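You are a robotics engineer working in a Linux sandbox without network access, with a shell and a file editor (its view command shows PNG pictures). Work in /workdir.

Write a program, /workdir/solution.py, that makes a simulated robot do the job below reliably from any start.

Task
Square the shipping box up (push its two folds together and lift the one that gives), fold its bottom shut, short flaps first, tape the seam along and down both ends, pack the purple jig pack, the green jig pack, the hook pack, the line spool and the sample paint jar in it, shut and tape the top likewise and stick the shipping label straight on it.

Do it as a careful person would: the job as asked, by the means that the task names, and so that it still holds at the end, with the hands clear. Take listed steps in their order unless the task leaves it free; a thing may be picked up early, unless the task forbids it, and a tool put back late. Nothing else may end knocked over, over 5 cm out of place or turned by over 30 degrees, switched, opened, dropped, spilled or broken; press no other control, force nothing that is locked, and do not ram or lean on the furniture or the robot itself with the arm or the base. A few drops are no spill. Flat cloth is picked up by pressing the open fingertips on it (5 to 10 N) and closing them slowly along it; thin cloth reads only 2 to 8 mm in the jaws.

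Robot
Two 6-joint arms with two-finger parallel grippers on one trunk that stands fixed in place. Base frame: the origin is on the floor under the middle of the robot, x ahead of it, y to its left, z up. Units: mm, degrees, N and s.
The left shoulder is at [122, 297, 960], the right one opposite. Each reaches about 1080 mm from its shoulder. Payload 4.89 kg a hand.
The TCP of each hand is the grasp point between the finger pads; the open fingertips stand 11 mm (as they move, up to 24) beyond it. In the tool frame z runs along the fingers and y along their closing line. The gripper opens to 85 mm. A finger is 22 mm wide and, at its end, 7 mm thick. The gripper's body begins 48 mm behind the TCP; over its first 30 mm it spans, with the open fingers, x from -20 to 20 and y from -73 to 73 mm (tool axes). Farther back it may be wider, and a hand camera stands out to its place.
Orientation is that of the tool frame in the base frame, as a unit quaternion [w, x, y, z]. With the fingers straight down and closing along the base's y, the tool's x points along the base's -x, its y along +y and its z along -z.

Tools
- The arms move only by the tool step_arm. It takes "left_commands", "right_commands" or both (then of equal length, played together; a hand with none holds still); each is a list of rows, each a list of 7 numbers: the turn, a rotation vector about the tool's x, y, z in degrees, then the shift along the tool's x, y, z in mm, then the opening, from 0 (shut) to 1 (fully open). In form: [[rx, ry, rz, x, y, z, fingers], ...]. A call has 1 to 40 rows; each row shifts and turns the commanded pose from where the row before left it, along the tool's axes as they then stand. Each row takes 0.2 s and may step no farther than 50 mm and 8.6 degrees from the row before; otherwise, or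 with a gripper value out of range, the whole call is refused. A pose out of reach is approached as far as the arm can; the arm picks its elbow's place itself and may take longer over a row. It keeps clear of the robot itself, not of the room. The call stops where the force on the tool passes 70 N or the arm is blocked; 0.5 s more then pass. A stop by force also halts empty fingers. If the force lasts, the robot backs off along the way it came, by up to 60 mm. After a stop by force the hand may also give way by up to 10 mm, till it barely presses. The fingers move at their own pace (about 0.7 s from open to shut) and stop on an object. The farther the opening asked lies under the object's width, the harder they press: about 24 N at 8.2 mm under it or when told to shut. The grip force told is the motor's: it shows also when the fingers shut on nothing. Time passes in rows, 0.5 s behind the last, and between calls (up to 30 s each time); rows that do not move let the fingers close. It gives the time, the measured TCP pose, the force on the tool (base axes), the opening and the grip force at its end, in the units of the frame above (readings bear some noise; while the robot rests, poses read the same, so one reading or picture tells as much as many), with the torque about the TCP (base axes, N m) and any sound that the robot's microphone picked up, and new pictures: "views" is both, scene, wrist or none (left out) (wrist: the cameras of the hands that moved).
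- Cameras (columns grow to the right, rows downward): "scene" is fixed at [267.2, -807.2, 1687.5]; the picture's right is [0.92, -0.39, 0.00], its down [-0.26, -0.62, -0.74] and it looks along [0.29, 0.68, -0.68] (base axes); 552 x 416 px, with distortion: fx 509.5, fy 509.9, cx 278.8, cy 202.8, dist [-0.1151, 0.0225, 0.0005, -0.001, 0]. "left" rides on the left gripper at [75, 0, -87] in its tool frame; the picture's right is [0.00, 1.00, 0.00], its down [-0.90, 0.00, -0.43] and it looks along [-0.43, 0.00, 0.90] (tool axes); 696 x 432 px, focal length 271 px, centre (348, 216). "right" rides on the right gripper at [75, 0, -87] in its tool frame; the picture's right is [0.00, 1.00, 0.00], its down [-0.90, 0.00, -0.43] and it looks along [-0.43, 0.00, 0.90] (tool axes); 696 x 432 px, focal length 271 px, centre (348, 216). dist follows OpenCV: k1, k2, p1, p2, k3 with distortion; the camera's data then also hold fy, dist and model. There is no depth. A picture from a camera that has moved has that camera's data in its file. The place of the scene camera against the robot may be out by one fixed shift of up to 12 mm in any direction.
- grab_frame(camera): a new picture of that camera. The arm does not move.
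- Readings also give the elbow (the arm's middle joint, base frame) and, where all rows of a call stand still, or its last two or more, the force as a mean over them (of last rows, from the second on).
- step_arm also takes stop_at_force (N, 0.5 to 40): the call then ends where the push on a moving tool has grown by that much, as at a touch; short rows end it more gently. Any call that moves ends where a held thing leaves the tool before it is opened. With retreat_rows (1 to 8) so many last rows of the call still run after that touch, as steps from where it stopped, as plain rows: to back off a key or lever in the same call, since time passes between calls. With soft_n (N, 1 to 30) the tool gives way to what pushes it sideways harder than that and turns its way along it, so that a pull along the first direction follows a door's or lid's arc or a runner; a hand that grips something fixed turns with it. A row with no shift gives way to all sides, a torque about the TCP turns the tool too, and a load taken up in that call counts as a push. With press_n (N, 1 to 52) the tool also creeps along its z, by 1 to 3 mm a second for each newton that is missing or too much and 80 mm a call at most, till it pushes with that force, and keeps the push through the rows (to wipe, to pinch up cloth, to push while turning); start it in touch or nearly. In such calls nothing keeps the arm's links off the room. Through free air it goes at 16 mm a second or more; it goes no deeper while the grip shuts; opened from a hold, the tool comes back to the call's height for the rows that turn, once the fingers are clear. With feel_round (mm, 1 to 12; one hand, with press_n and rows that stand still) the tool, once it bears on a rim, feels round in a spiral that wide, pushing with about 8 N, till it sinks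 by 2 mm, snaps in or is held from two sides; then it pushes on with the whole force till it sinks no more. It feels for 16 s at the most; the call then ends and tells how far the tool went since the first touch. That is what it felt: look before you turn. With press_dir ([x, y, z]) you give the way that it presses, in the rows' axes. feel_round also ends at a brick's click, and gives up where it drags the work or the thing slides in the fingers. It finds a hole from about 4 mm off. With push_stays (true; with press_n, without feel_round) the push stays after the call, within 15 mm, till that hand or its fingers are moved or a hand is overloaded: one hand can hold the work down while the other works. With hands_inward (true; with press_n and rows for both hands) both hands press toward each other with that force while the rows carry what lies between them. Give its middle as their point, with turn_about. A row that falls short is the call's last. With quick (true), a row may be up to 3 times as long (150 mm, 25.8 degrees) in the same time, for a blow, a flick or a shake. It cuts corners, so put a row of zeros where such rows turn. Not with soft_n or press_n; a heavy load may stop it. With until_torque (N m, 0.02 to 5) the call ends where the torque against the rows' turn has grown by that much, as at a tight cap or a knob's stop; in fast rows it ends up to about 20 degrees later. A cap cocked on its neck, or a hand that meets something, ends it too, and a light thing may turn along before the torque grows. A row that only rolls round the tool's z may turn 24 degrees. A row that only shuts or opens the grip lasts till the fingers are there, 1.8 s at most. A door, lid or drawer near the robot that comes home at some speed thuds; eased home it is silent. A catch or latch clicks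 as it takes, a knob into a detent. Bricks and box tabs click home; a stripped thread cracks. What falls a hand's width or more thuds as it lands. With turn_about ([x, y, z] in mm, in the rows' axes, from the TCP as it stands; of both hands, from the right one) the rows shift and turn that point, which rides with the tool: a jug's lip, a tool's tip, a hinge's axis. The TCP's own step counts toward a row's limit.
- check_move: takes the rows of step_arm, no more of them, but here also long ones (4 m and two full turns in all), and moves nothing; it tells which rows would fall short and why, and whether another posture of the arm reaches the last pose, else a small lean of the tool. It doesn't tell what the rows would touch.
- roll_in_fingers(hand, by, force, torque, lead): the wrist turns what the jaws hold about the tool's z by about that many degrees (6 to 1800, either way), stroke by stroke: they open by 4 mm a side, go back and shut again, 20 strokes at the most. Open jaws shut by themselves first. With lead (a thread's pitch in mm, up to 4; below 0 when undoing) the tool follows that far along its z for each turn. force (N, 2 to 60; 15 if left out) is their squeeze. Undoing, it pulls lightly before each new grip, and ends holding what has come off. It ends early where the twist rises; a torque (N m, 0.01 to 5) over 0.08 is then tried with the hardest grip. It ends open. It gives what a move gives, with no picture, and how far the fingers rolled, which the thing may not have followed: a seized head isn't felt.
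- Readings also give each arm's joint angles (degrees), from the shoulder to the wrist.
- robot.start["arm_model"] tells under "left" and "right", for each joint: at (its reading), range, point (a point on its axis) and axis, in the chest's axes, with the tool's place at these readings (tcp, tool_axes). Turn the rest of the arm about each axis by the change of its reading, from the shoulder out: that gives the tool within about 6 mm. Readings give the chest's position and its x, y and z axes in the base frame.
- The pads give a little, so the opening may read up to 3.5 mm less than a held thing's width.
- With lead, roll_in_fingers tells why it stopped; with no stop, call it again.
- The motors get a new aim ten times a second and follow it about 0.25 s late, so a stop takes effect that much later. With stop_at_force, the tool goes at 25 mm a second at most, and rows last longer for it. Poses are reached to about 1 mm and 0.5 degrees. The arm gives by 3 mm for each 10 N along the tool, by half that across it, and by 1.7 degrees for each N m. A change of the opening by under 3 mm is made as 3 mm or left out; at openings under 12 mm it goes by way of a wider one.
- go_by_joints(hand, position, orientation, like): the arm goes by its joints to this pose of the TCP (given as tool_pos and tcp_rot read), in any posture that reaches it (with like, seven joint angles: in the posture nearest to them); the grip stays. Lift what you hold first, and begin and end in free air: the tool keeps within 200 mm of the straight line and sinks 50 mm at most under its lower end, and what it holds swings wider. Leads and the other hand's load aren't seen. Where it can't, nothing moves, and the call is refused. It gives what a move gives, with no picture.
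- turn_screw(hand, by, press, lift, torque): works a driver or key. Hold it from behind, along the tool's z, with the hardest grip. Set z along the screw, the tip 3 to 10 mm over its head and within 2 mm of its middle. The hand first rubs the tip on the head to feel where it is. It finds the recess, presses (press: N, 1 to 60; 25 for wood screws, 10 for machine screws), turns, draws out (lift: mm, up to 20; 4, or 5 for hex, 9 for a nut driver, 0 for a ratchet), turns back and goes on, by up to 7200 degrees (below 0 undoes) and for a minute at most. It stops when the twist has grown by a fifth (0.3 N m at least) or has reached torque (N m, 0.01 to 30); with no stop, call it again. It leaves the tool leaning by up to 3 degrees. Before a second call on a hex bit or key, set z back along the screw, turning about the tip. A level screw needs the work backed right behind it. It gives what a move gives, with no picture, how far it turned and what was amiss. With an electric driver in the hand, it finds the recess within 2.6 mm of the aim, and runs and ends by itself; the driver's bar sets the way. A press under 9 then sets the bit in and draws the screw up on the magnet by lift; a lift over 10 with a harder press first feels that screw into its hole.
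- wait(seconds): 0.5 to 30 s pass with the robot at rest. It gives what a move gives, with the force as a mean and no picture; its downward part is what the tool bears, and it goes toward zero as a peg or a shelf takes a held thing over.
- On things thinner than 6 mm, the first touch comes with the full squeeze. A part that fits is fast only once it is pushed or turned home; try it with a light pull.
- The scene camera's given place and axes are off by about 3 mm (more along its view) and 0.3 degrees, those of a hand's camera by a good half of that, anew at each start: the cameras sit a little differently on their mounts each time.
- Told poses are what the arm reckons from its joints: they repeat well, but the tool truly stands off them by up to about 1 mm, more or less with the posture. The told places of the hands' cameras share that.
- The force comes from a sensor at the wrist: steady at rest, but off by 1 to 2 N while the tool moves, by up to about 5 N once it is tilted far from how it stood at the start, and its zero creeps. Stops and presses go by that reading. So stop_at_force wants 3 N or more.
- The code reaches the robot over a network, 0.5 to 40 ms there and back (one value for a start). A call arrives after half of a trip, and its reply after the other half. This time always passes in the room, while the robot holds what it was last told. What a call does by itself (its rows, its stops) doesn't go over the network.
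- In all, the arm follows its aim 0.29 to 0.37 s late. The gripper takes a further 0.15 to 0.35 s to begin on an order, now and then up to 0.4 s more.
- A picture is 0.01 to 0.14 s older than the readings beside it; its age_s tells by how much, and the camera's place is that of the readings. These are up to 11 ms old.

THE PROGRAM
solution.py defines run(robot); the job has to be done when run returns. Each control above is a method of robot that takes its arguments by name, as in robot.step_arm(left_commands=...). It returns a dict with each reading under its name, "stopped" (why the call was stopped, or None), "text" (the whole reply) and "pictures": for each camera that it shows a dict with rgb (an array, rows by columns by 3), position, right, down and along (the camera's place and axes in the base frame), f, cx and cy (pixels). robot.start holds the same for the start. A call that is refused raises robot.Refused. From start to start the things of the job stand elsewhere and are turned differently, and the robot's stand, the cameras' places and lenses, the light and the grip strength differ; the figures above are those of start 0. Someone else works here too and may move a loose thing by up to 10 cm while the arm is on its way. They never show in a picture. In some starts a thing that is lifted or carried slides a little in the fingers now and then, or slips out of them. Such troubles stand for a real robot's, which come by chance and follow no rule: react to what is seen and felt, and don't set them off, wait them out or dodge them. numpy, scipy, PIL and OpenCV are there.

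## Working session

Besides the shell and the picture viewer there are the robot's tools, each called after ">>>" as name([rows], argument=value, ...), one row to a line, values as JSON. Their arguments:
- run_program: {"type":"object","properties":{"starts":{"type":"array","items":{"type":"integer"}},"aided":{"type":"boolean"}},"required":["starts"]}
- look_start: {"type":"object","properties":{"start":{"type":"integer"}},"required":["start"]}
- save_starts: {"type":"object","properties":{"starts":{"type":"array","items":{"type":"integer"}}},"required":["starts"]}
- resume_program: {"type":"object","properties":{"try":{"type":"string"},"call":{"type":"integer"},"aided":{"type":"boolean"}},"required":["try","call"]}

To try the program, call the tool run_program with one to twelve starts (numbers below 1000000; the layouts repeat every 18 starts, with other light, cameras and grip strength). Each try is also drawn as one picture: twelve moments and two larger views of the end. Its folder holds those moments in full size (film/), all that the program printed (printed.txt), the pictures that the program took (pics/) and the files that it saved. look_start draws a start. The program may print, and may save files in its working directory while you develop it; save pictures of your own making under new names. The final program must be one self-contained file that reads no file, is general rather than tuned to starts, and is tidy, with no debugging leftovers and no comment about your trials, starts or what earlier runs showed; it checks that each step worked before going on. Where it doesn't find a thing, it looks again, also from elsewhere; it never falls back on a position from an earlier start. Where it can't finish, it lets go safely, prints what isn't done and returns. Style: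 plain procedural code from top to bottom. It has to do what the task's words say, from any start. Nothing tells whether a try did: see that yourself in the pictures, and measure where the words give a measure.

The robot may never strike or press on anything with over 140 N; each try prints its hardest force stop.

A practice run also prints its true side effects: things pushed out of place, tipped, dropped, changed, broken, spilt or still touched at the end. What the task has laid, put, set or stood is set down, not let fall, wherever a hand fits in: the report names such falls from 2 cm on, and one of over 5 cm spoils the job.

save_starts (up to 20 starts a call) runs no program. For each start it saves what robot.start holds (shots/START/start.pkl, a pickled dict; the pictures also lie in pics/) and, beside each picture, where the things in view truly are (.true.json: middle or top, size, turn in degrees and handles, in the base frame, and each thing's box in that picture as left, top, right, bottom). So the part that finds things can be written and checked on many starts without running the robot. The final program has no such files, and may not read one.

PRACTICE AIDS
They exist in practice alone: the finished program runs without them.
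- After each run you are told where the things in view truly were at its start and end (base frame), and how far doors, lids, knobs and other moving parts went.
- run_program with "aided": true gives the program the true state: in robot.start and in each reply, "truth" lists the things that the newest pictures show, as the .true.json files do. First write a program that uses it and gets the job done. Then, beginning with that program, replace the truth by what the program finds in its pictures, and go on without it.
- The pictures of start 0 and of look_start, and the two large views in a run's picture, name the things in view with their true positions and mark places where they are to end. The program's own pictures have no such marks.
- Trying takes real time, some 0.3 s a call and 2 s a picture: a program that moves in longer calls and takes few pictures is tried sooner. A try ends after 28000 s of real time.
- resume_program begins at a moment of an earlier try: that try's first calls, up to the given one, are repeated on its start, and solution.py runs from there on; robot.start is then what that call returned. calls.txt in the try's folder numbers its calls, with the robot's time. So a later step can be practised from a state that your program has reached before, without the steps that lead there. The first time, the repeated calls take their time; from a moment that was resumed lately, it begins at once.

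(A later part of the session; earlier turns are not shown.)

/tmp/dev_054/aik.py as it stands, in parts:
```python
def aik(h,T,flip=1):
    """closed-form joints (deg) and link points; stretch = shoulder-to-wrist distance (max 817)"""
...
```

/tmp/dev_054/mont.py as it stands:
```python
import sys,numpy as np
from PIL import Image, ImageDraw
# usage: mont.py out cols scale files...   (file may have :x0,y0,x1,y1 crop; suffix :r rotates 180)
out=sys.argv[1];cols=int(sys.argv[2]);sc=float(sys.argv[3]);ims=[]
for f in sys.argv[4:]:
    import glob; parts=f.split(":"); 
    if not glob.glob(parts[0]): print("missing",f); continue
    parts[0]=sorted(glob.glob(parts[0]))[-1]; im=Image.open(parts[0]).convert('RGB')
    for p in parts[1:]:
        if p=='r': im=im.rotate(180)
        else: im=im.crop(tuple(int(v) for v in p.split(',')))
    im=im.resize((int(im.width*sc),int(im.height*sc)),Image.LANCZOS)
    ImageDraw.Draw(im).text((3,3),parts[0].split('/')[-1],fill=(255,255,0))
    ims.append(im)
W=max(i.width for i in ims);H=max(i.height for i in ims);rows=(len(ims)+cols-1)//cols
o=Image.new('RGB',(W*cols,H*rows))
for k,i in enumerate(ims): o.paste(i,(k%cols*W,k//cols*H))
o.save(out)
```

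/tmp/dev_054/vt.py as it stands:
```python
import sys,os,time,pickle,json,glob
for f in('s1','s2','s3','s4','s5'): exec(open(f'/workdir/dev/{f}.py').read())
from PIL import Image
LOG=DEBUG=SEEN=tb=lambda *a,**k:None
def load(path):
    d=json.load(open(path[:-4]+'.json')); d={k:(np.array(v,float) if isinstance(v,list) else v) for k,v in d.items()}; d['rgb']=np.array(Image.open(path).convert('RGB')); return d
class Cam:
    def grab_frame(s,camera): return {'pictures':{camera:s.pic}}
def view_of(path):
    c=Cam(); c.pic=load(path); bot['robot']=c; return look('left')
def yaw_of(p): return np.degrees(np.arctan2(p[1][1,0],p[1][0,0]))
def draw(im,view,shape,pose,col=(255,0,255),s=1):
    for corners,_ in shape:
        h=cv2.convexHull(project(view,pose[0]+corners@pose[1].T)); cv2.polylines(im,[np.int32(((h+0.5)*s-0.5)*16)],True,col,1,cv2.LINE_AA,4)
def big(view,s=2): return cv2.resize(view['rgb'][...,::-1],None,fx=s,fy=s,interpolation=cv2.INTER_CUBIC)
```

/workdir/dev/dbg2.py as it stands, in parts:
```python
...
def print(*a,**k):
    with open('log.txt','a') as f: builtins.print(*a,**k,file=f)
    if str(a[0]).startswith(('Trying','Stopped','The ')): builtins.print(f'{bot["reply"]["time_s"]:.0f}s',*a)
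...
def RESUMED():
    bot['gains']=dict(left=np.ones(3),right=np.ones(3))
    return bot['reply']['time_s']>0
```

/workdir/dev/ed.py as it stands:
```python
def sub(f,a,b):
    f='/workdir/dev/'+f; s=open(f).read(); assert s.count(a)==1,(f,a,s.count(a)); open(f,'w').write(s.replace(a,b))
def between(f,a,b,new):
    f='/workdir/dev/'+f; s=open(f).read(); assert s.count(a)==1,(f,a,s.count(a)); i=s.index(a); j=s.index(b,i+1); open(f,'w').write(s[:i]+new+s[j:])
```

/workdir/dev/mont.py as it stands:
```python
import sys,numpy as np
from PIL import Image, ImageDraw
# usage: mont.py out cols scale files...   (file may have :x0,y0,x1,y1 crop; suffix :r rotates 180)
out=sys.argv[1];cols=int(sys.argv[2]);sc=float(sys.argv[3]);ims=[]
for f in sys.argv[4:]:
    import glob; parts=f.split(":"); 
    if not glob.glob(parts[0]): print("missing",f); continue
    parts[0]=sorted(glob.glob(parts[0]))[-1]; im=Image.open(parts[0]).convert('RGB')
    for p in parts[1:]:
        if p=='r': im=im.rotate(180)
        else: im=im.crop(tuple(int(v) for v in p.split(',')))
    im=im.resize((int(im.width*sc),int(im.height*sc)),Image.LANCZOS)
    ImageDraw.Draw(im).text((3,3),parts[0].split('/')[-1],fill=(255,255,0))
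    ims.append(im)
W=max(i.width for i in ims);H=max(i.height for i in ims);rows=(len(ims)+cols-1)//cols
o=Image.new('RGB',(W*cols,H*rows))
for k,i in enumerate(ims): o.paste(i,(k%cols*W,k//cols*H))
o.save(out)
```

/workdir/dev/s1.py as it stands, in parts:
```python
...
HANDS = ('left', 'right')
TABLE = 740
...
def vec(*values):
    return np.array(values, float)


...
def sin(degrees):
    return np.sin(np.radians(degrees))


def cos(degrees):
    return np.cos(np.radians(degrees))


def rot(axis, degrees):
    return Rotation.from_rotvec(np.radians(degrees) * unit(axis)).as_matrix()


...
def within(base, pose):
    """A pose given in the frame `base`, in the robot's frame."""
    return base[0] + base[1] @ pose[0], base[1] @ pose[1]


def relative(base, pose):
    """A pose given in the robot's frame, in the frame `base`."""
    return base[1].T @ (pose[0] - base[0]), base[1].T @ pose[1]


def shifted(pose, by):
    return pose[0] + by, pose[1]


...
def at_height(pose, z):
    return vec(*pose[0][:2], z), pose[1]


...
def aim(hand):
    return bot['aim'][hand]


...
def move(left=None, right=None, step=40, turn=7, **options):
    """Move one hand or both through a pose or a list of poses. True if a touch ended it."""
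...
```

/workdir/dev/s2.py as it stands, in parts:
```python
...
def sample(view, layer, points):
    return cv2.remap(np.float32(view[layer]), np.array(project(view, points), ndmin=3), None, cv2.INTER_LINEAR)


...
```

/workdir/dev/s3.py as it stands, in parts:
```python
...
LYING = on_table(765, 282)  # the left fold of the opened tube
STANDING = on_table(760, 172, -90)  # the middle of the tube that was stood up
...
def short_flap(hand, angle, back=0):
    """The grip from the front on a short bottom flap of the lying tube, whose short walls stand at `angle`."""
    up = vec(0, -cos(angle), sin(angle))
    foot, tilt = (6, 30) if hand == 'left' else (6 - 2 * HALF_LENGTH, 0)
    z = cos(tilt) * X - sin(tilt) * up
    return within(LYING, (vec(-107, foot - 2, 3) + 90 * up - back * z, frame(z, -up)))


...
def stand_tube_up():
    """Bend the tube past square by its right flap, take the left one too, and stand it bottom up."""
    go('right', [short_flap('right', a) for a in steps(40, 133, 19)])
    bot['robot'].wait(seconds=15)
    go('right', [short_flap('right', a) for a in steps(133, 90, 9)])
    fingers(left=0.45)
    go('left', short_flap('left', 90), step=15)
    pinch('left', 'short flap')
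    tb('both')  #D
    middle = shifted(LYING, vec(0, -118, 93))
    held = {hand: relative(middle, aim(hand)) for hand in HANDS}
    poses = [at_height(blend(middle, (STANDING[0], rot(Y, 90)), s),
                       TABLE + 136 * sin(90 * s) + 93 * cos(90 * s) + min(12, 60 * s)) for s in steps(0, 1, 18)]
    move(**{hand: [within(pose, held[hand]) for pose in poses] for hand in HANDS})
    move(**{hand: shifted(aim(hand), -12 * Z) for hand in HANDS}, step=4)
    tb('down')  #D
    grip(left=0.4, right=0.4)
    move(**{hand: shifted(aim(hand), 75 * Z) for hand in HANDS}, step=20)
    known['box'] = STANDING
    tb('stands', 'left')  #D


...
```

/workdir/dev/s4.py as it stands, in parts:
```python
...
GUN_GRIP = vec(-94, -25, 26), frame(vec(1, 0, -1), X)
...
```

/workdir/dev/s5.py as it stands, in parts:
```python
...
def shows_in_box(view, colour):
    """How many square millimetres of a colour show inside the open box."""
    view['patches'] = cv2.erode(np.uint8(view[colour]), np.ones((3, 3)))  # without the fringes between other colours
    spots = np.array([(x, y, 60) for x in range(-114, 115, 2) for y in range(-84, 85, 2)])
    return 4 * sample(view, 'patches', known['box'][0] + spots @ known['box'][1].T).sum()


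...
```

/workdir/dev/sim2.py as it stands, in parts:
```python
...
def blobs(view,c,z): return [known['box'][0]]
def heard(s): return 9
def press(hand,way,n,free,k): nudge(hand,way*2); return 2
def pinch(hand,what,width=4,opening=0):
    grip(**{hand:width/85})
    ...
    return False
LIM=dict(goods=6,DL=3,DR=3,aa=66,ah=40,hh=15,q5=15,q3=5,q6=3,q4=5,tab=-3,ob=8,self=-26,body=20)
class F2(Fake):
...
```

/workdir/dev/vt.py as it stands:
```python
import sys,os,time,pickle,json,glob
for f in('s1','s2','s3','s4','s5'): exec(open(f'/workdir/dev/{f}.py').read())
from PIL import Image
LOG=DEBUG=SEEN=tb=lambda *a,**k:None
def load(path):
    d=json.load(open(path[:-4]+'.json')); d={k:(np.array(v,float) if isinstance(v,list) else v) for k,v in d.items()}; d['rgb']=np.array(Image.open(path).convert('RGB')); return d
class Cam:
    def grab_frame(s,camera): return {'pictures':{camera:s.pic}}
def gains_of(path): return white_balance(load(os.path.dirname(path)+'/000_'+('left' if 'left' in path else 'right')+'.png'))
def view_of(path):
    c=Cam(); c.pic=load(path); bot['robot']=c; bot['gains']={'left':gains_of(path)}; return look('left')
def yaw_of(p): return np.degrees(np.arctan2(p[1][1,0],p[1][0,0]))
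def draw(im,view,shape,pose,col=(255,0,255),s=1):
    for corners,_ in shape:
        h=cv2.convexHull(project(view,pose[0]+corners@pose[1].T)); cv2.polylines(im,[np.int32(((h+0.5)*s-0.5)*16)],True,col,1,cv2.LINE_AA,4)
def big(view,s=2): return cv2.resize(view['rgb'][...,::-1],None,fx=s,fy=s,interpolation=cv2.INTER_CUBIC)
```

View /tmp/m.png

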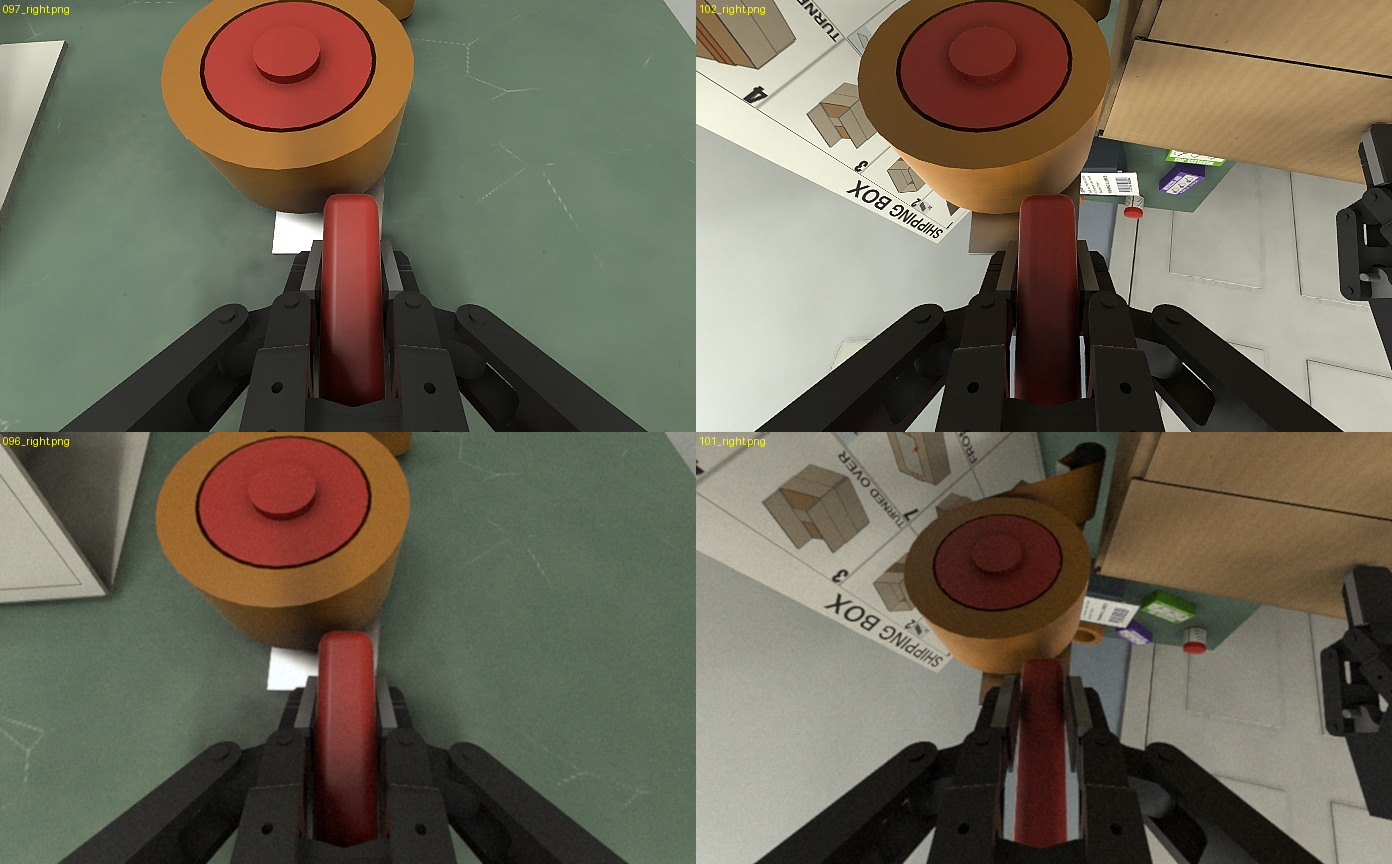

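```bash
cd /workdir; grep -h "^down\|^stands" runs/06[457]*/log.txt | cut -c1-60 | paste - - | head -20; grep -h "  !" runs/067_start545/log.txt; python - <<'E'
import pickle,glob,numpy as np
np.set_printoptions(precision=2,suppress=True,linewidth=200)
A=[]
for p in sorted(glob.glob('/workdir/shots/*/start.pkl')):
    s=pickle.load(open(p,'rb')); A.append([*s['chest position'],*np.array(s['chest axes'])[0][1:],np.array(s['chest axes'])[1][2],*s['arm_model']['left']['joints'][0]['point']] if 'joints' in s['arm_model']['left'] else [*s['chest position']])
print(np.percentile(np.array(A),[0,50,100],axis=0)); print(s.keys()); print(s['arm_model']['left'])
E
cat dev/aik.py
```

```text
down t=88 l[0,0,9]o4 r[1,-3,2]o4 	stands t=91 l[2,0,1]o34 r[0,-1,0]o34 fw[670, 171, 876] th:90
down t=86 l[-1,0,5]o4 r[0,5,7]o4 	stands t=89 l[-1,1,1]o34 r[0,0,0]o34 fw[666, 174, 876] th:90
down t=88 l[0,-2,3]o4 r[0,0,1]o4 	stands t=91 l[0,-2,0]o34 r[1,0,0]o34 fw[667, 171, 876] th:90
down t=101 l[-1,-2,6]o4 r[-1,0,6]o4 	stands t=104 l[-1,0,0]o34 r[0,0,-1]o34 fw[669, 172, 876] th:
down t=89 l[-1,-1,2]o4 r[0,1,4]o4 	stands t=92 l[-1,-1,1]o34 r[0,0,0]o34 fw[667, 173, 876] th:9
down t=88 l[0,0,1]o4 r[0,-1,1]o4 	stands t=91 l[0,0,-2]o34 r[0,0,0]o34 fw[667, 172, 876] th:89
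down t=88 l[0,1,2]o4 r[1,3,6]o4 	stands t=92 l[-1,0,0]o34 r[0,0,0]o34 fw[667, 173, 876] th:90
down t=87 l[1,-3,7]o4 r[0,-1,2]o4 	stands t=90 l[1,-1,0]o34 r[0,-1,0]o34 fw[669, 171, 876] th:9
down t=87 l[0,3,0]o4 r[-1,1,4]o4 	stands t=90 l[0,2,-2]o34 r[0,0,0]o34 fw[668, 171, 876] th:90
down t=88 l[0,-1,-1]o4 r[0,1,0]o4 	stands t=91 l[1,0,-1]o34 r[0,0,0]o34 fw[666, 171, 876] th:89
down t=90 l[-1,0,1]o4 r[0,0,0]o4 	stands t=93 l[0,0,1]o34 r[0,0,0]o34 
down t=90 l[0,2,-1]o4 r[-1,-1,0]o4 	stands t=94 l[1,0,0]o34 r[-1,1,0]o34 
down t=92 l[1,-3,3]o4 r[0,4,2]o4 	stands t=96 l[1,0,2]o34 r[0,0,-1]o34 
down t=92 l[1,-1,0]o4 r[0,1,4]o4 	stands t=96 l[0,0,0]o34 r[0,0,0]o34 
down t=86 l[-2,-2,18]o4 r[2,-3,8]o4 	down t=88 l[1,2,0]o4 r[0,0,0]o4 
stands t=91 l[1,2,0]o34 r[0,0,0]o34 	down t=88 l[-1,-2,2]o4 r[0,0,0]o4 
stands t=91 l[0,0,-1]o34 r[1,1,-1]o34 	down t=88 l[0,2,8]o3 r[0,-3,0]o3 
stands t=93 l[1,0,2]o34 r[0,0,-1]o34 	
  !219.9 stopped in row 2 (left hand): the held thing left the tool
  !260.6 stopped in row 2 (left hand): the held thing left the tool
  !360.1 stopped in row 8 (left hand): the held thing left the tool / THUD
  !457.1 stopped in row 6 (right hand): the held thing left the tool / THUD
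  !682.4 stopped in row 2 (left hand): the held thing left the tool
  !721.3 stopped in row 2 (left hand): the held thing left the tool
[[ -0.2  -0.3 959.8]
 [  0.    0.  960. ]
 [  0.3   0.3 960.2]]
dict_keys(['stopped', 'text', 'time_s', 'left_tool_pos', 'left_tcp_rot', 'left_contact_force', 'left_torque', 'left_opening', 'left_grip_force', 'left_joint angles', 'left_elbow', 'right_tool_pos', 'right_tcp_rot', 'right_contact_force', 'right_torque', 'right_opening', 'right_grip_force', 'right_joint angles', 'right_elbow', 'chest position', 'chest axes', 'pictures', 'arm_model'])
{'at': [-23.28, -7.47, 0.0, 103.99, 96.53, 90.09, -23.34], 'range': [[-170.0, 170.0], [-95.0, 112.0], [0.0, 0.0], [2.0, 164.0], [-66.0, 273.0], [-170.0, 170.0], [-175.0, 175.0]], 'point': [[60.0, 420.0, 0.0], [114.5, 293.2, 0.0], [114.5, 293.2, 0.0], [12.0, 391.8, 421.4], [369.8, 545.6, 376.9], [420.0, 429.0, 376.9], [511.8, 468.6, 276.9]], 'axis': [[0.0, 0.0, -1.0], [-0.3951, 0.9186, 0.0], [0.0, 0.0, 0.0], [-0.3951, 0.9186, 0.0], [0.3951, -0.9186, 0.0], [0.9186, 0.3951, 0.0001], [0.0005, -0.0014, 1.0]], 'slides': [False, False, False, False, False, False, False], 'tcp': [511.7, 468.8, 134.8], 'tool_axes': [[-1.0, 0.0012, 0.0005], [0.0012, 1.0, 0.0014], [-0.0005, 0.0014, -1.0]]}
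def aik(h,T,flip=1):
    """closed-form joints (deg) and link points; stretch = shoulder-to-wrist distance (max 817)"""
    s=1 if h=='right' else -1; B=V(60,-420*s,960); p,R=T; z=R[:,2]; W=p-242*z; d=W-B
    phi=np.arctan2(d[1],d[0])-np.arcsin(np.clip(s*134/np.hypot(d[0],d[1]),-1,1))
    r=V(np.cos(phi),np.sin(phi),0); l=V(-r[1],r[0],0); m=flip*unit(np.cross(z,l))
    w=W-100*m-B; a,b=w@r,w[2]; D=np.hypot(a,b); Dc=min(D,816.9)
    q3=np.pi-np.arccos(np.clip((425**2+392**2-Dc**2)/(2*425*392),-1,1))
    q2=np.arctan2(a,b)-np.arctan2(392*np.sin(q3),425+392*np.cos(q3))
    el=np.arctan2(m[2],m@r); q4=np.degrees(q2+q3+el); q4=(q4+76)%360-76
    q5=flip*np.degrees(np.arccos(np.clip(s*z@l,-1,1)))
    q6=s*np.degrees(np.arctan2(R[:,1]@m,-R[:,0]@m))
    E=B+425*(r*np.sin(q2)+Z*np.cos(q2)); W1=B+a*r+b*Z
    return dict(q=np.r_[s*np.degrees(phi),np.degrees(q2),np.degrees(q3),q4,q5,q6],D=D,W=W,W1=W1,W2=W-100*m,E=E,l=l*s,B=B,m=m)
```

>>> save_starts(starts=[552,553,555])

```text
shots/552: start.pkl, pics/000_scene.true.json, pics/000_right.true.json, pics/000_left.true.json
shots/553: start.pkl, pics/000_scene.true.json, pics/000_right.true.json, pics/000_left.true.json
shots/555: start.pkl, pics/000_scene.true.json, pics/000_right.true.json, pics/000_left.true.json
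```

```bash
cd /workdir; cat > /tmp/a.py <<'E'
exec(open('/workdir/dev/vt.py').read())
V=vec; exec(open('/workdir/dev/aik.py').read())
np.set_printoptions(precision=1,suppress=True,linewidth=200)
middle = shifted(LYING, vec(0, -118, 93))
for hand in HANDS:
    held=relative(middle,short_flap(hand,90))
    end=within(at_height((STANDING[0],rot(Y,90)),TABLE+136),held)
    for dz in 12,0,40,75:
        p=shifted(end,dz*Z); a=aik(hand,p); print(hand,dz,p[0],p[1][:,2],a['D'].round(),a['q'])
E
python /tmp/a.py; python - <<'E'
import pickle,numpy as np
for n in 552,553,12,300:
    s=pickle.load(open(f'/workdir/shots/{n}/start.pkl','rb')); print(n,s['left_tool_pos'],s['left_tcp_rot'],s['left_joint angles'],s['right_tool_pos'],s['right_joint angles'])
E
ls runs/067_start552/film runs/067_start552/pics; cat runs/067_start552/pics/*_left.json | tail -c 900
```

```text
left 12 [760. 294. 995.] [-0.5  0.  -0.9] 790.0 [-0.6 54.  29.5 53.5 90.3 -0.5]
left 0 [760. 294. 983.] [-0.5  0.  -0.9] 786.0 [-0.6 53.7 31.8 55.5 90.3 -0.5]
left 40 [ 760.  294. 1023.] [-0.5  0.  -0.9] 801.0 [-0.6 55.3 22.8 48.1 90.3 -0.5]
left 75 [ 760.  294. 1058.] [-0.5  0.  -0.9] 816.0 [-0.6 60.9  6.5 37.4 90.3 -0.5]
right 12 [760.  50. 995.] [ 0.  0. -1.] 783.0 [24.7 53.4 33.2 86.6 90.  24.7]
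right 0 [760.  50. 983.] [ 0.  0. -1.] 779.0 [24.7 53.3 35.2 88.4 90.  24.7]
right 40 [ 760.   50. 1023.] [ 0.  0. -1.] 793.0 [24.7 54.1 27.6 81.8 90.  24.7]
right 75 [ 760.   50. 1058.] [ 0.  0. -1.] 808.0 [24.7 56.7 17.5 74.2 90.  24.7]
552 [475.4, 443.9, 1002.1] [0.0, 0.0, 1.0, 0.0] [-22.1, -10.1, 0.0, 120.2, 110.1, 90.0, -22.1] [560.6, -4.4, 1059.0] [27.8, 20.5, 0.0, 77.9, 98.5, 90.0, 27.8]
553 [506.6, 544.6, 1062.4] [0.0, 0.0, 1.0, 0.001] [-32.3, -5.4, 0.0, 107.0, 101.7, 90.1, -32.3] [560.3, -1.8, 1078.5] [28.0, 20.3, 0.0, 75.2, 95.5, 89.9, 28.0]
12 [550.8, 536.1, 1000.7] [0.0, 0.0, 1.0, 0.0] [-28.7, 2.8, 0.0, 108.4, 111.2, 90.0, -28.7] [559.4, -37.7, 1030.5] [25.1, 18.3, 0.0, 85.2, 103.5, 90.0, 25.1]
300 [427.9, 481.4, 1064.1] [0.0, 0.0, 1.0, 0.0] [-30.5, -19.2, 0.0, 117.4, 98.1, 90.0, -30.5] [647.1, -65.8, 1014.2] [19.8, 26.5, 0.0, 75.9, 102.4, 90.0, 19.8]
runs/067_start552/film:
00_0s.png
01_7s.png
02_18s.png
03_24s.png
04_31s.png
05_38s.png
06_50s.png
07_55s.png
08_75s.png
09_80s.png
10_92s.png
11_92s.png

runs/067_start552/pics:
000_left.json
000_left.png
000_right.json
000_right.png
000_scene.json
000_scene.png
003_left.json
003_left.png
006_left.json
006_left.png
{"position": [400.4, 443.4, 1089.9], "right": [0.0001, 1.0, 0.0005], "down": [0.903, -0.0003, 0.4297], "along": [0.4297, 0.0005, -0.903], "f": 271.1, "cx": 348.0, "cy": 216.0, "age_s": 0.038}{"position": [645.0, 479.1, 1147.6], "right": [0.001, 1.0, -0.0002], "down": [0.9026, -0.0009, 0.4305], "along": [0.4305, -0.0005, -0.9026], "f": 271.1, "cx": 348.0, "cy": 216.0, "age_s": 0.027}{"position": [755.7, 359.6, 976.0], "right": [-0.0033, 0.9135, 0.4069], "down": [0.9041, -0.1712, 0.3915], "along": [0.4273, 0.3691, -0.8253], "f": 271.1, "cx": 348.0, "cy": 216.0, "age_s": 0.052}
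```

```bash
cd /workdir; python - <<'E'
exec(open('dev/ed.py').read())
sub('sim2.py',"def heard(s): return 9","def heard(s): return 9\ndef RESUMED(): return True\ndef shows_in_box(*a): return 999")
sub('sim2.py',"DL=3,DR=3","DL=14,DR=14")
sub('s3.py',"move(**{hand: shifted(aim(hand), 75 * Z) for hand in HANDS}, step=20)","move(**{hand: shifted(aim(hand), vec(-35, 0, 75)) for hand in HANDS}, step=20)")
E
time python dev/sim2.py 2>&1 | tail -n +19 | cut -c1-170
```

```text
The box is packed, taped and labelled.
9 [0, 83, 145, 235, 270, 422, 462, 552] 632 261
The box is packed, taped and labelled.
10 [0, 82, 144, 234, 270, 419, 459, 550] 628 261
slide purple [ 63. -29.  45.]
The box is packed, taped and labelled.
11 [0, 82, 143, 234, 270, 434, 474, 564] 644 264
The box is packed, taped and labelled.
12 [0, 82, 144, 234, 269, 424, 464, 554] 634 262
The box is packed, taped and labelled.
13 [0, 82, 144, 235, 270, 423, 464, 554] 633 261
slide purple [ 66. -21.  45.]
The box is packed, taped and labelled.
14 [0, 82, 144, 240, 276, 435, 475, 572] 652 265
The box is packed, taped and labelled.
15 [0, 82, 144, 235, 270, 421, 461, 552] 631 261
The box is packed, taped and labelled.
16 [0, 82, 144, 241, 276, 423, 463, 560] 639 263
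The box is packed, taped and labelled.
17 [0, 82, 144, 234, 270, 424, 464, 555] 634 261
0:open_tube:go('right', [under_wall(LYING, 36, 250), shifted(u
      obr 18x min 6@0 max 6
0:take_short_flap:travel(**{hand: [shifted(before, 70 * Z), before]}
      ah 18x min 39@0 max 39
2:brace_box:nudge('left', 45 * Z)
      ah 18x min 34@0 max 34
2:roll_tape:go('right', roller(-end - 45, 4 - tail, 55), step=
      obr 18x min -4@0 max -4
4:lay_in_box:travel(**{hand: [at_height(take, carry), at_height
      DR 13x min 1@0 max 1
4:lay_in_box:go(hand, shifted(put, 75 * Z), step=20)
      DR 13x min 7@0 max 7
4:lay_in_box:go(hand, at_height(put, carry), step=25)
      DR 13x min 1@0 max 1
4:in_box:travel(**{hand: [raised(hand, over[0][2]), over]})
      DR 13x min 0@0 max 0
5:fold_short_flaps:move(left=[on_far_flap(top, min(a, 25 + a / 2)) fo
      obr 18x min 7@0 max 7
5:fold_short_flaps:go('left', [on_far_flap(top, a) for a in steps(71,
      obr 18x min 7@0 max 7
6:brace_box:nudge('left', 45 * Z)
      ah 18x min 34@0 max 34
6:roll_tape:go('right', roller(-end - 45, 4 - tail, 55), step=
      obr 18x min -4@0 max -4
7:stick_label:travel(right=[shifted(hold(60), vec(0, -120, 60)),
      obr 18x min 5@0 max 5
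0:fingertips_at_folds:travel(left=left_tip(fold, -8, 130, -24), right=ri
      DR {1: 13, 12: 10, 13: 8}
0:fingertips_at_folds:move(left=left_tip(fold, 7), right=right_tip(fold,
      obl {3: 4, 4: 6}
0:open_tube:move(left=left_tip(fold, -13), right=right_tip(fol
      obl {3: 6, 4: 7}
0:open_tube:move(left=left_tip(fold, 0), right=right_tip(fold,
      obl {3: 8}
4:take_good:travel(**{hand: [raised(hand, 970), at_height(over
      obr {3: 8}
0:fingertips_at_folds:both(12, 16, step=6)  # going outward just over th
      goodsl {9: -7}
0:fingertips_at_folds:if both(10, 3, step=5, stop_at_force=8):
      goodsl {9: -7}
0:fingertips_at_folds:both(10, 1)
      goodsl {9: -5}
0:fingertips_at_folds:both(1, 1, step=4)  # this slides the box aside, w
      goodsl {9: -2}
0:fingertips_at_folds:both(-8, 16, step=15)
      DR {12: 13, 13: 10}
real	3m7.832s
user	2m57.719s
sys	0m0.245s
```

```bash
cd /workdir; sed -n 10,28p runs/067_start553/log.txt | cut -c1-150; ls runs/067_start553/film; python dev/mont.py /tmp/m.png 2 1 runs/067_start553/seen_02* runs/067_start553/seen_03* runs/067_start557/seen_02* runs/067_start557/seen_03*; grep -h "^folding\|^creased" runs/06[457]*/log.txt | cut -c1-110 | paste - - | cut -c1-190
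```

```text
both t=83 l[-1,-3,-2]o4 r[2,-2,-2]o4 
down t=88 l[1,2,0]o4 r[0,0,0]o4 
stands t=91 l[1,2,0]o34 r[0,0,0]o34 
== 1 t=91.2 
folding t=94 l[0,0,1]o0 r[1,-1,1]o0 
creased t=112 l[0,-1,0]o0 r[1,0,0]o0 
[box inside 0.60 [760. 170.] -90]
taken t=121 l[0,0,0]o4 r[1,0,1]o0 
[box inside 0.56 [742. 128.] -9]
held t=134 l[0,0,2]o85 r[0,0,0]o0 
gripA t=142 l[0,-1,2]o85 r[2,-1,-1]o4 
A t=145 l[0,-1,2]o85 r[3,-1,0]o4 
B t=154 l[-3,4,7]o46 r[4,-5,-1]o4 
11.2@0.0 14.9@3.3 17.5@5.1 flat t=161 l[-3,1,18]o48 r[2,-1,-2]o8 
== 2 t=163.4 
[d tape gun 0.64 [1022. -107.] -5]
[d tape gun 0.53 [1017. -106.] -5]
hub taken 285,121 n17218 gap 23.0
[box inside 0.51 [742. 118.] -9]
00_0s.png
01_25s.png
02_51s.png
03_107s.png
04_139s.png
05_177s.png
06_228s.png
07_289s.png
08_360s.png
09_505s.png
10_628s.png
11_749s.png
folding t=94 l[1,0,1]o0 r[1,0,0]o0 	creased t=111 l[0,0,0]o0 r[0,0,1]o0 fw[669, 170, 876] th:90 in[761, 171, 916]y-90 lB:82 rB:80
folding t=92 l[0,0,1]o0 r[0,1,0]o0 	creased t=109 l[0,0,0]o0 r[0,1,-1]o0 fw[666, 171, 876] th:91 in[758, 170, 916]y-91 lB:82 rB:82
folding t=94 l[0,1,0]o0 r[0,-1,-1]o0 	creased t=112 l[0,1,-1]o0 r[-1,0,0]o0 fw[667, 170, 876] th:90 in[759, 171, 916]y-90 lB:82 rB:80
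folding t=107 l[0,0,0]o0 r[0,2,0]o0 	creased t=125 l[0,0,0]o0 r[0,1,0]o0 fw[668, 172, 876] th:90 in[760, 172, 916]y-90 lB:82 rB:80
folding t=96 l[0,0,1]o0 r[0,0,1]o0 	creased t=113 l[0,0,0]o0 r[0,0,1]o0 fw[666, 173, 876] th:90 in[758, 173, 916]y-90 lB:81 rB:81
folding t=94 l[0,1,-1]o0 r[0,-1,-2]o0 	creased t=112 l[0,0,-1]o0 r[0,0,-1]o0 fw[666, 171, 876] th:90 in[758, 171, 916]y-90 lB:82 rB:80
folding t=95 l[0,1,-1]o0 r[2,0,0]o0 	creased t=112 l[-1,0,-1]o0 r[1,1,0]o0 fw[667, 172, 876] th:90 in[758, 171, 916]y-90 lB:82 rB:81
folding t=93 l[0,0,0]o0 r[0,0,1]o0 	creased t=110 l[0,0,0]o0 r[0,0,0]o0 fw[668, 171, 876] th:90 in[760, 172, 916]y-90 lB:82 rB:81
folding t=93 l[0,0,2]o0 r[1,1,-1]o0 	creased t=110 l[0,0,0]o0 r[0,1,0]o0 fw[667, 171, 876] th:90 in[759, 171, 916]y-90 lB:81 rB:81
folding t=94 l[0,0,0]o0 r[0,-1,0]o0 	creased t=112 l[0,0,0]o0 r[0,0,0]o0 fw[665, 172, 876] th:90 in[757, 172, 916]y-90 lB:82 rB:81
folding t=96 l[0,-1,0]o0 r[1,0,1]o0 	creased t=113 l[0,0,0]o0 r[1,0,1]o0 
folding t=98 l[0,0,1]o0 r[0,0,2]o0 	creased t=116 l[0,-1,0]o0 r[0,1,1]o0 
folding t=99 l[-1,3,-1]o0 r[0,0,-1]o0 	creased t=116 l[-1,2,-1]o0 r[0,0,0]o0 
folding t=99 l[-1,0,0]o0 r[0,0,0]o0 	creased t=116 l[0,0,-1]o0 r[0,1,0]o0 
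folding t=94 l[0,0,1]o0 r[1,-1,1]o0 	creased t=112 l[0,-1,0]o0 r[1,0,0]o0 
folding t=94 l[0,-1,0]o0 r[0,0,0]o0 	creased t=112 l[0,-1,-1]o0 r[0,0,0]o0 
folding t=96 l[-1,0,1]o0 r[0,1,0]o0 	creased t=113 l[0,0,0]o0 r[0,1,-1]o0 
```

View /tmp/m.png

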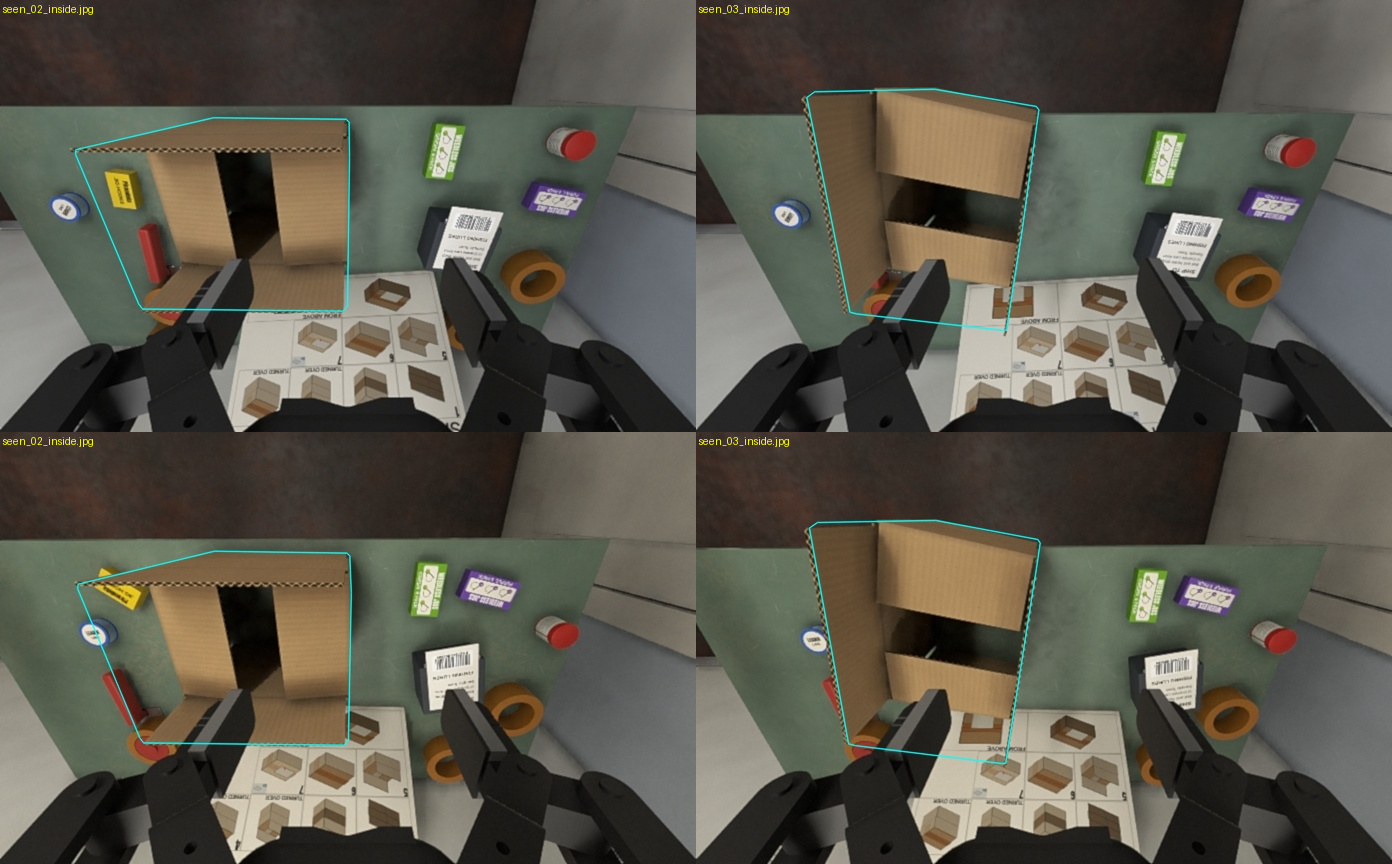

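```bash
cd /workdir; cat > /tmp/a.py <<'E'
exec(open('/workdir/dev/vt.py').read())
GUNS=[]
for d in sorted(glob.glob('/workdir/runs/06[457]*')):
    o=[]; ref=None
    for p in sorted(glob.glob(d+'/pics/*_right.png')):
        v=view_of(p); m=v['red'].copy(); m[170:]=0
        if m.sum()<8000: continue
        low=v['position'][2]<900 and v['along'][2]<-0.8
        k=np.array([(r*cos(a),r*sin(a),54) for r in(20,28,33) for a in range(0,360,15)])
        # gun frame from camera: tool axes
        y=v['right']; z=0.9026*v['along']-0.4305*v['down']; x=np.cross(y,z); R=np.column_stack([x,y,z]); T=(v['position']-R@vec(75,0,-87),R)
        g=within(T,relative(GUN_GRIP,(vec(0,0,0),np.eye(3))))
        mod=sample(v,'red',g[0]+k@g[1].T).mean()
        if low and (ref is None or int(os.path.basename(p)[:3])-last>60 or 1) and v['position'][2]<880: ref=m; o.append(f'| {mod:.2f}')
        elif ref is not None: o.append(f'{(m&ref).sum()/ref.sum():.2f}/{mod:.2f}')
        last=int(os.path.basename(p)[:3])
    print(d[-8:],*o)
E
python /tmp/a.py
```

```text
_start11
_start14
4_start3
4_start9
start199
start200
start204
start205
start208
start214
start540
start544
start545
start548
start552
start553
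start555
start557
```

```bash
cd /workdir; cat runs/067_start555/pics/096_right.json; echo; cat runs/067_start555/pics/101_right.json; echo; sed -i "s/low=v\['position'\]\[2\]<900 and v\['along'\]\[2\]<-0.8/low=v['along'][2]<-0.8/; s/and v\['position'\]\[2\]<880/and v['position'][2]<895/" /tmp/a.py; sed -i "s/if low and (ref.*or 1) and/if low and/" /tmp/a.py; python /tmp/a.py
```

```text
{"position": [882.7, -185.6, 883.9], "right": [-0.0831, -0.9965, -0.0013], "down": [-0.9401, 0.0789, -0.3317], "along": [0.3307, -0.0263, -0.9434], "f": 271.1, "cx": 348.0, "cy": 216.0, "age_s": 0.053}
{"position": [857.1, -19.3, 1074.3], "right": [-0.9586, 0.188, -0.2142], "down": [-0.1352, 0.3618, 0.9224], "along": [0.2509, 0.9132, -0.3213], "f": 271.1, "cx": 348.0, "cy": 216.0, "age_s": 0.041}
_start11 | 1.00 0.99/1.00 0.92/0.99 | 1.00 | 1.00 0.99/1.00 0.94/1.00
_start14 | 1.00 0.97/1.00 0.98/1.00 | 1.00 0.97/1.00 0.99/1.00
4_start3 | 0.86 0.97/0.86 0.96/1.00 | 0.88 0.94/0.91 0.94/1.00
4_start9 | 0.87 0.97/0.87 0.96/1.00 | 0.90 0.97/0.89 0.97/1.00
start199 | 1.00 0.99/1.00 0.95/1.00 | 1.00 0.98/1.00 0.95/1.00
start200 | 0.98 0.97/0.94 0.97/1.00 | 1.00 0.97/1.00 0.96/1.00
start204 | 1.00 0.98/1.00 0.95/1.00 | 1.00 0.98/1.00 0.96/1.00
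start205 | 1.00 0.98/1.00 0.98/1.00 | 1.00 0.97/1.00 0.98/1.00
start208 | 0.94 0.99/0.92 0.95/1.00 | 0.96 0.99/0.94 0.96/1.00
start214 | 1.00 0.97/1.00 0.96/1.00 | 1.00 0.97/1.00 0.96/1.00
start540 | 0.96 0.99/0.96 0.97/1.00 | 0.92 0.97/0.90 0.98/0.96
start544 | 0.96 0.98/0.95 0.96/1.00 | 1.00 0.97/1.00 0.98/1.00
start545 | 1.00 0.98/1.00 0.85/0.87 | 1.00 0.97/1.00 0.98/1.00
start548 | 1.00 0.82/0.70 0.84/0.75 | 1.00 | 0.95 0.96/0.92 0.96/1.00
start552
start553 | 1.00 0.99/1.00 0.96/0.97 | 1.00 0.98/1.00 0.97/1.00
start555 | 0.91 0.24/0.19
start557 | 1.00 0.98/1.00 0.97/1.00 | 1.00 0.97/1.00 0.98/1.00
```

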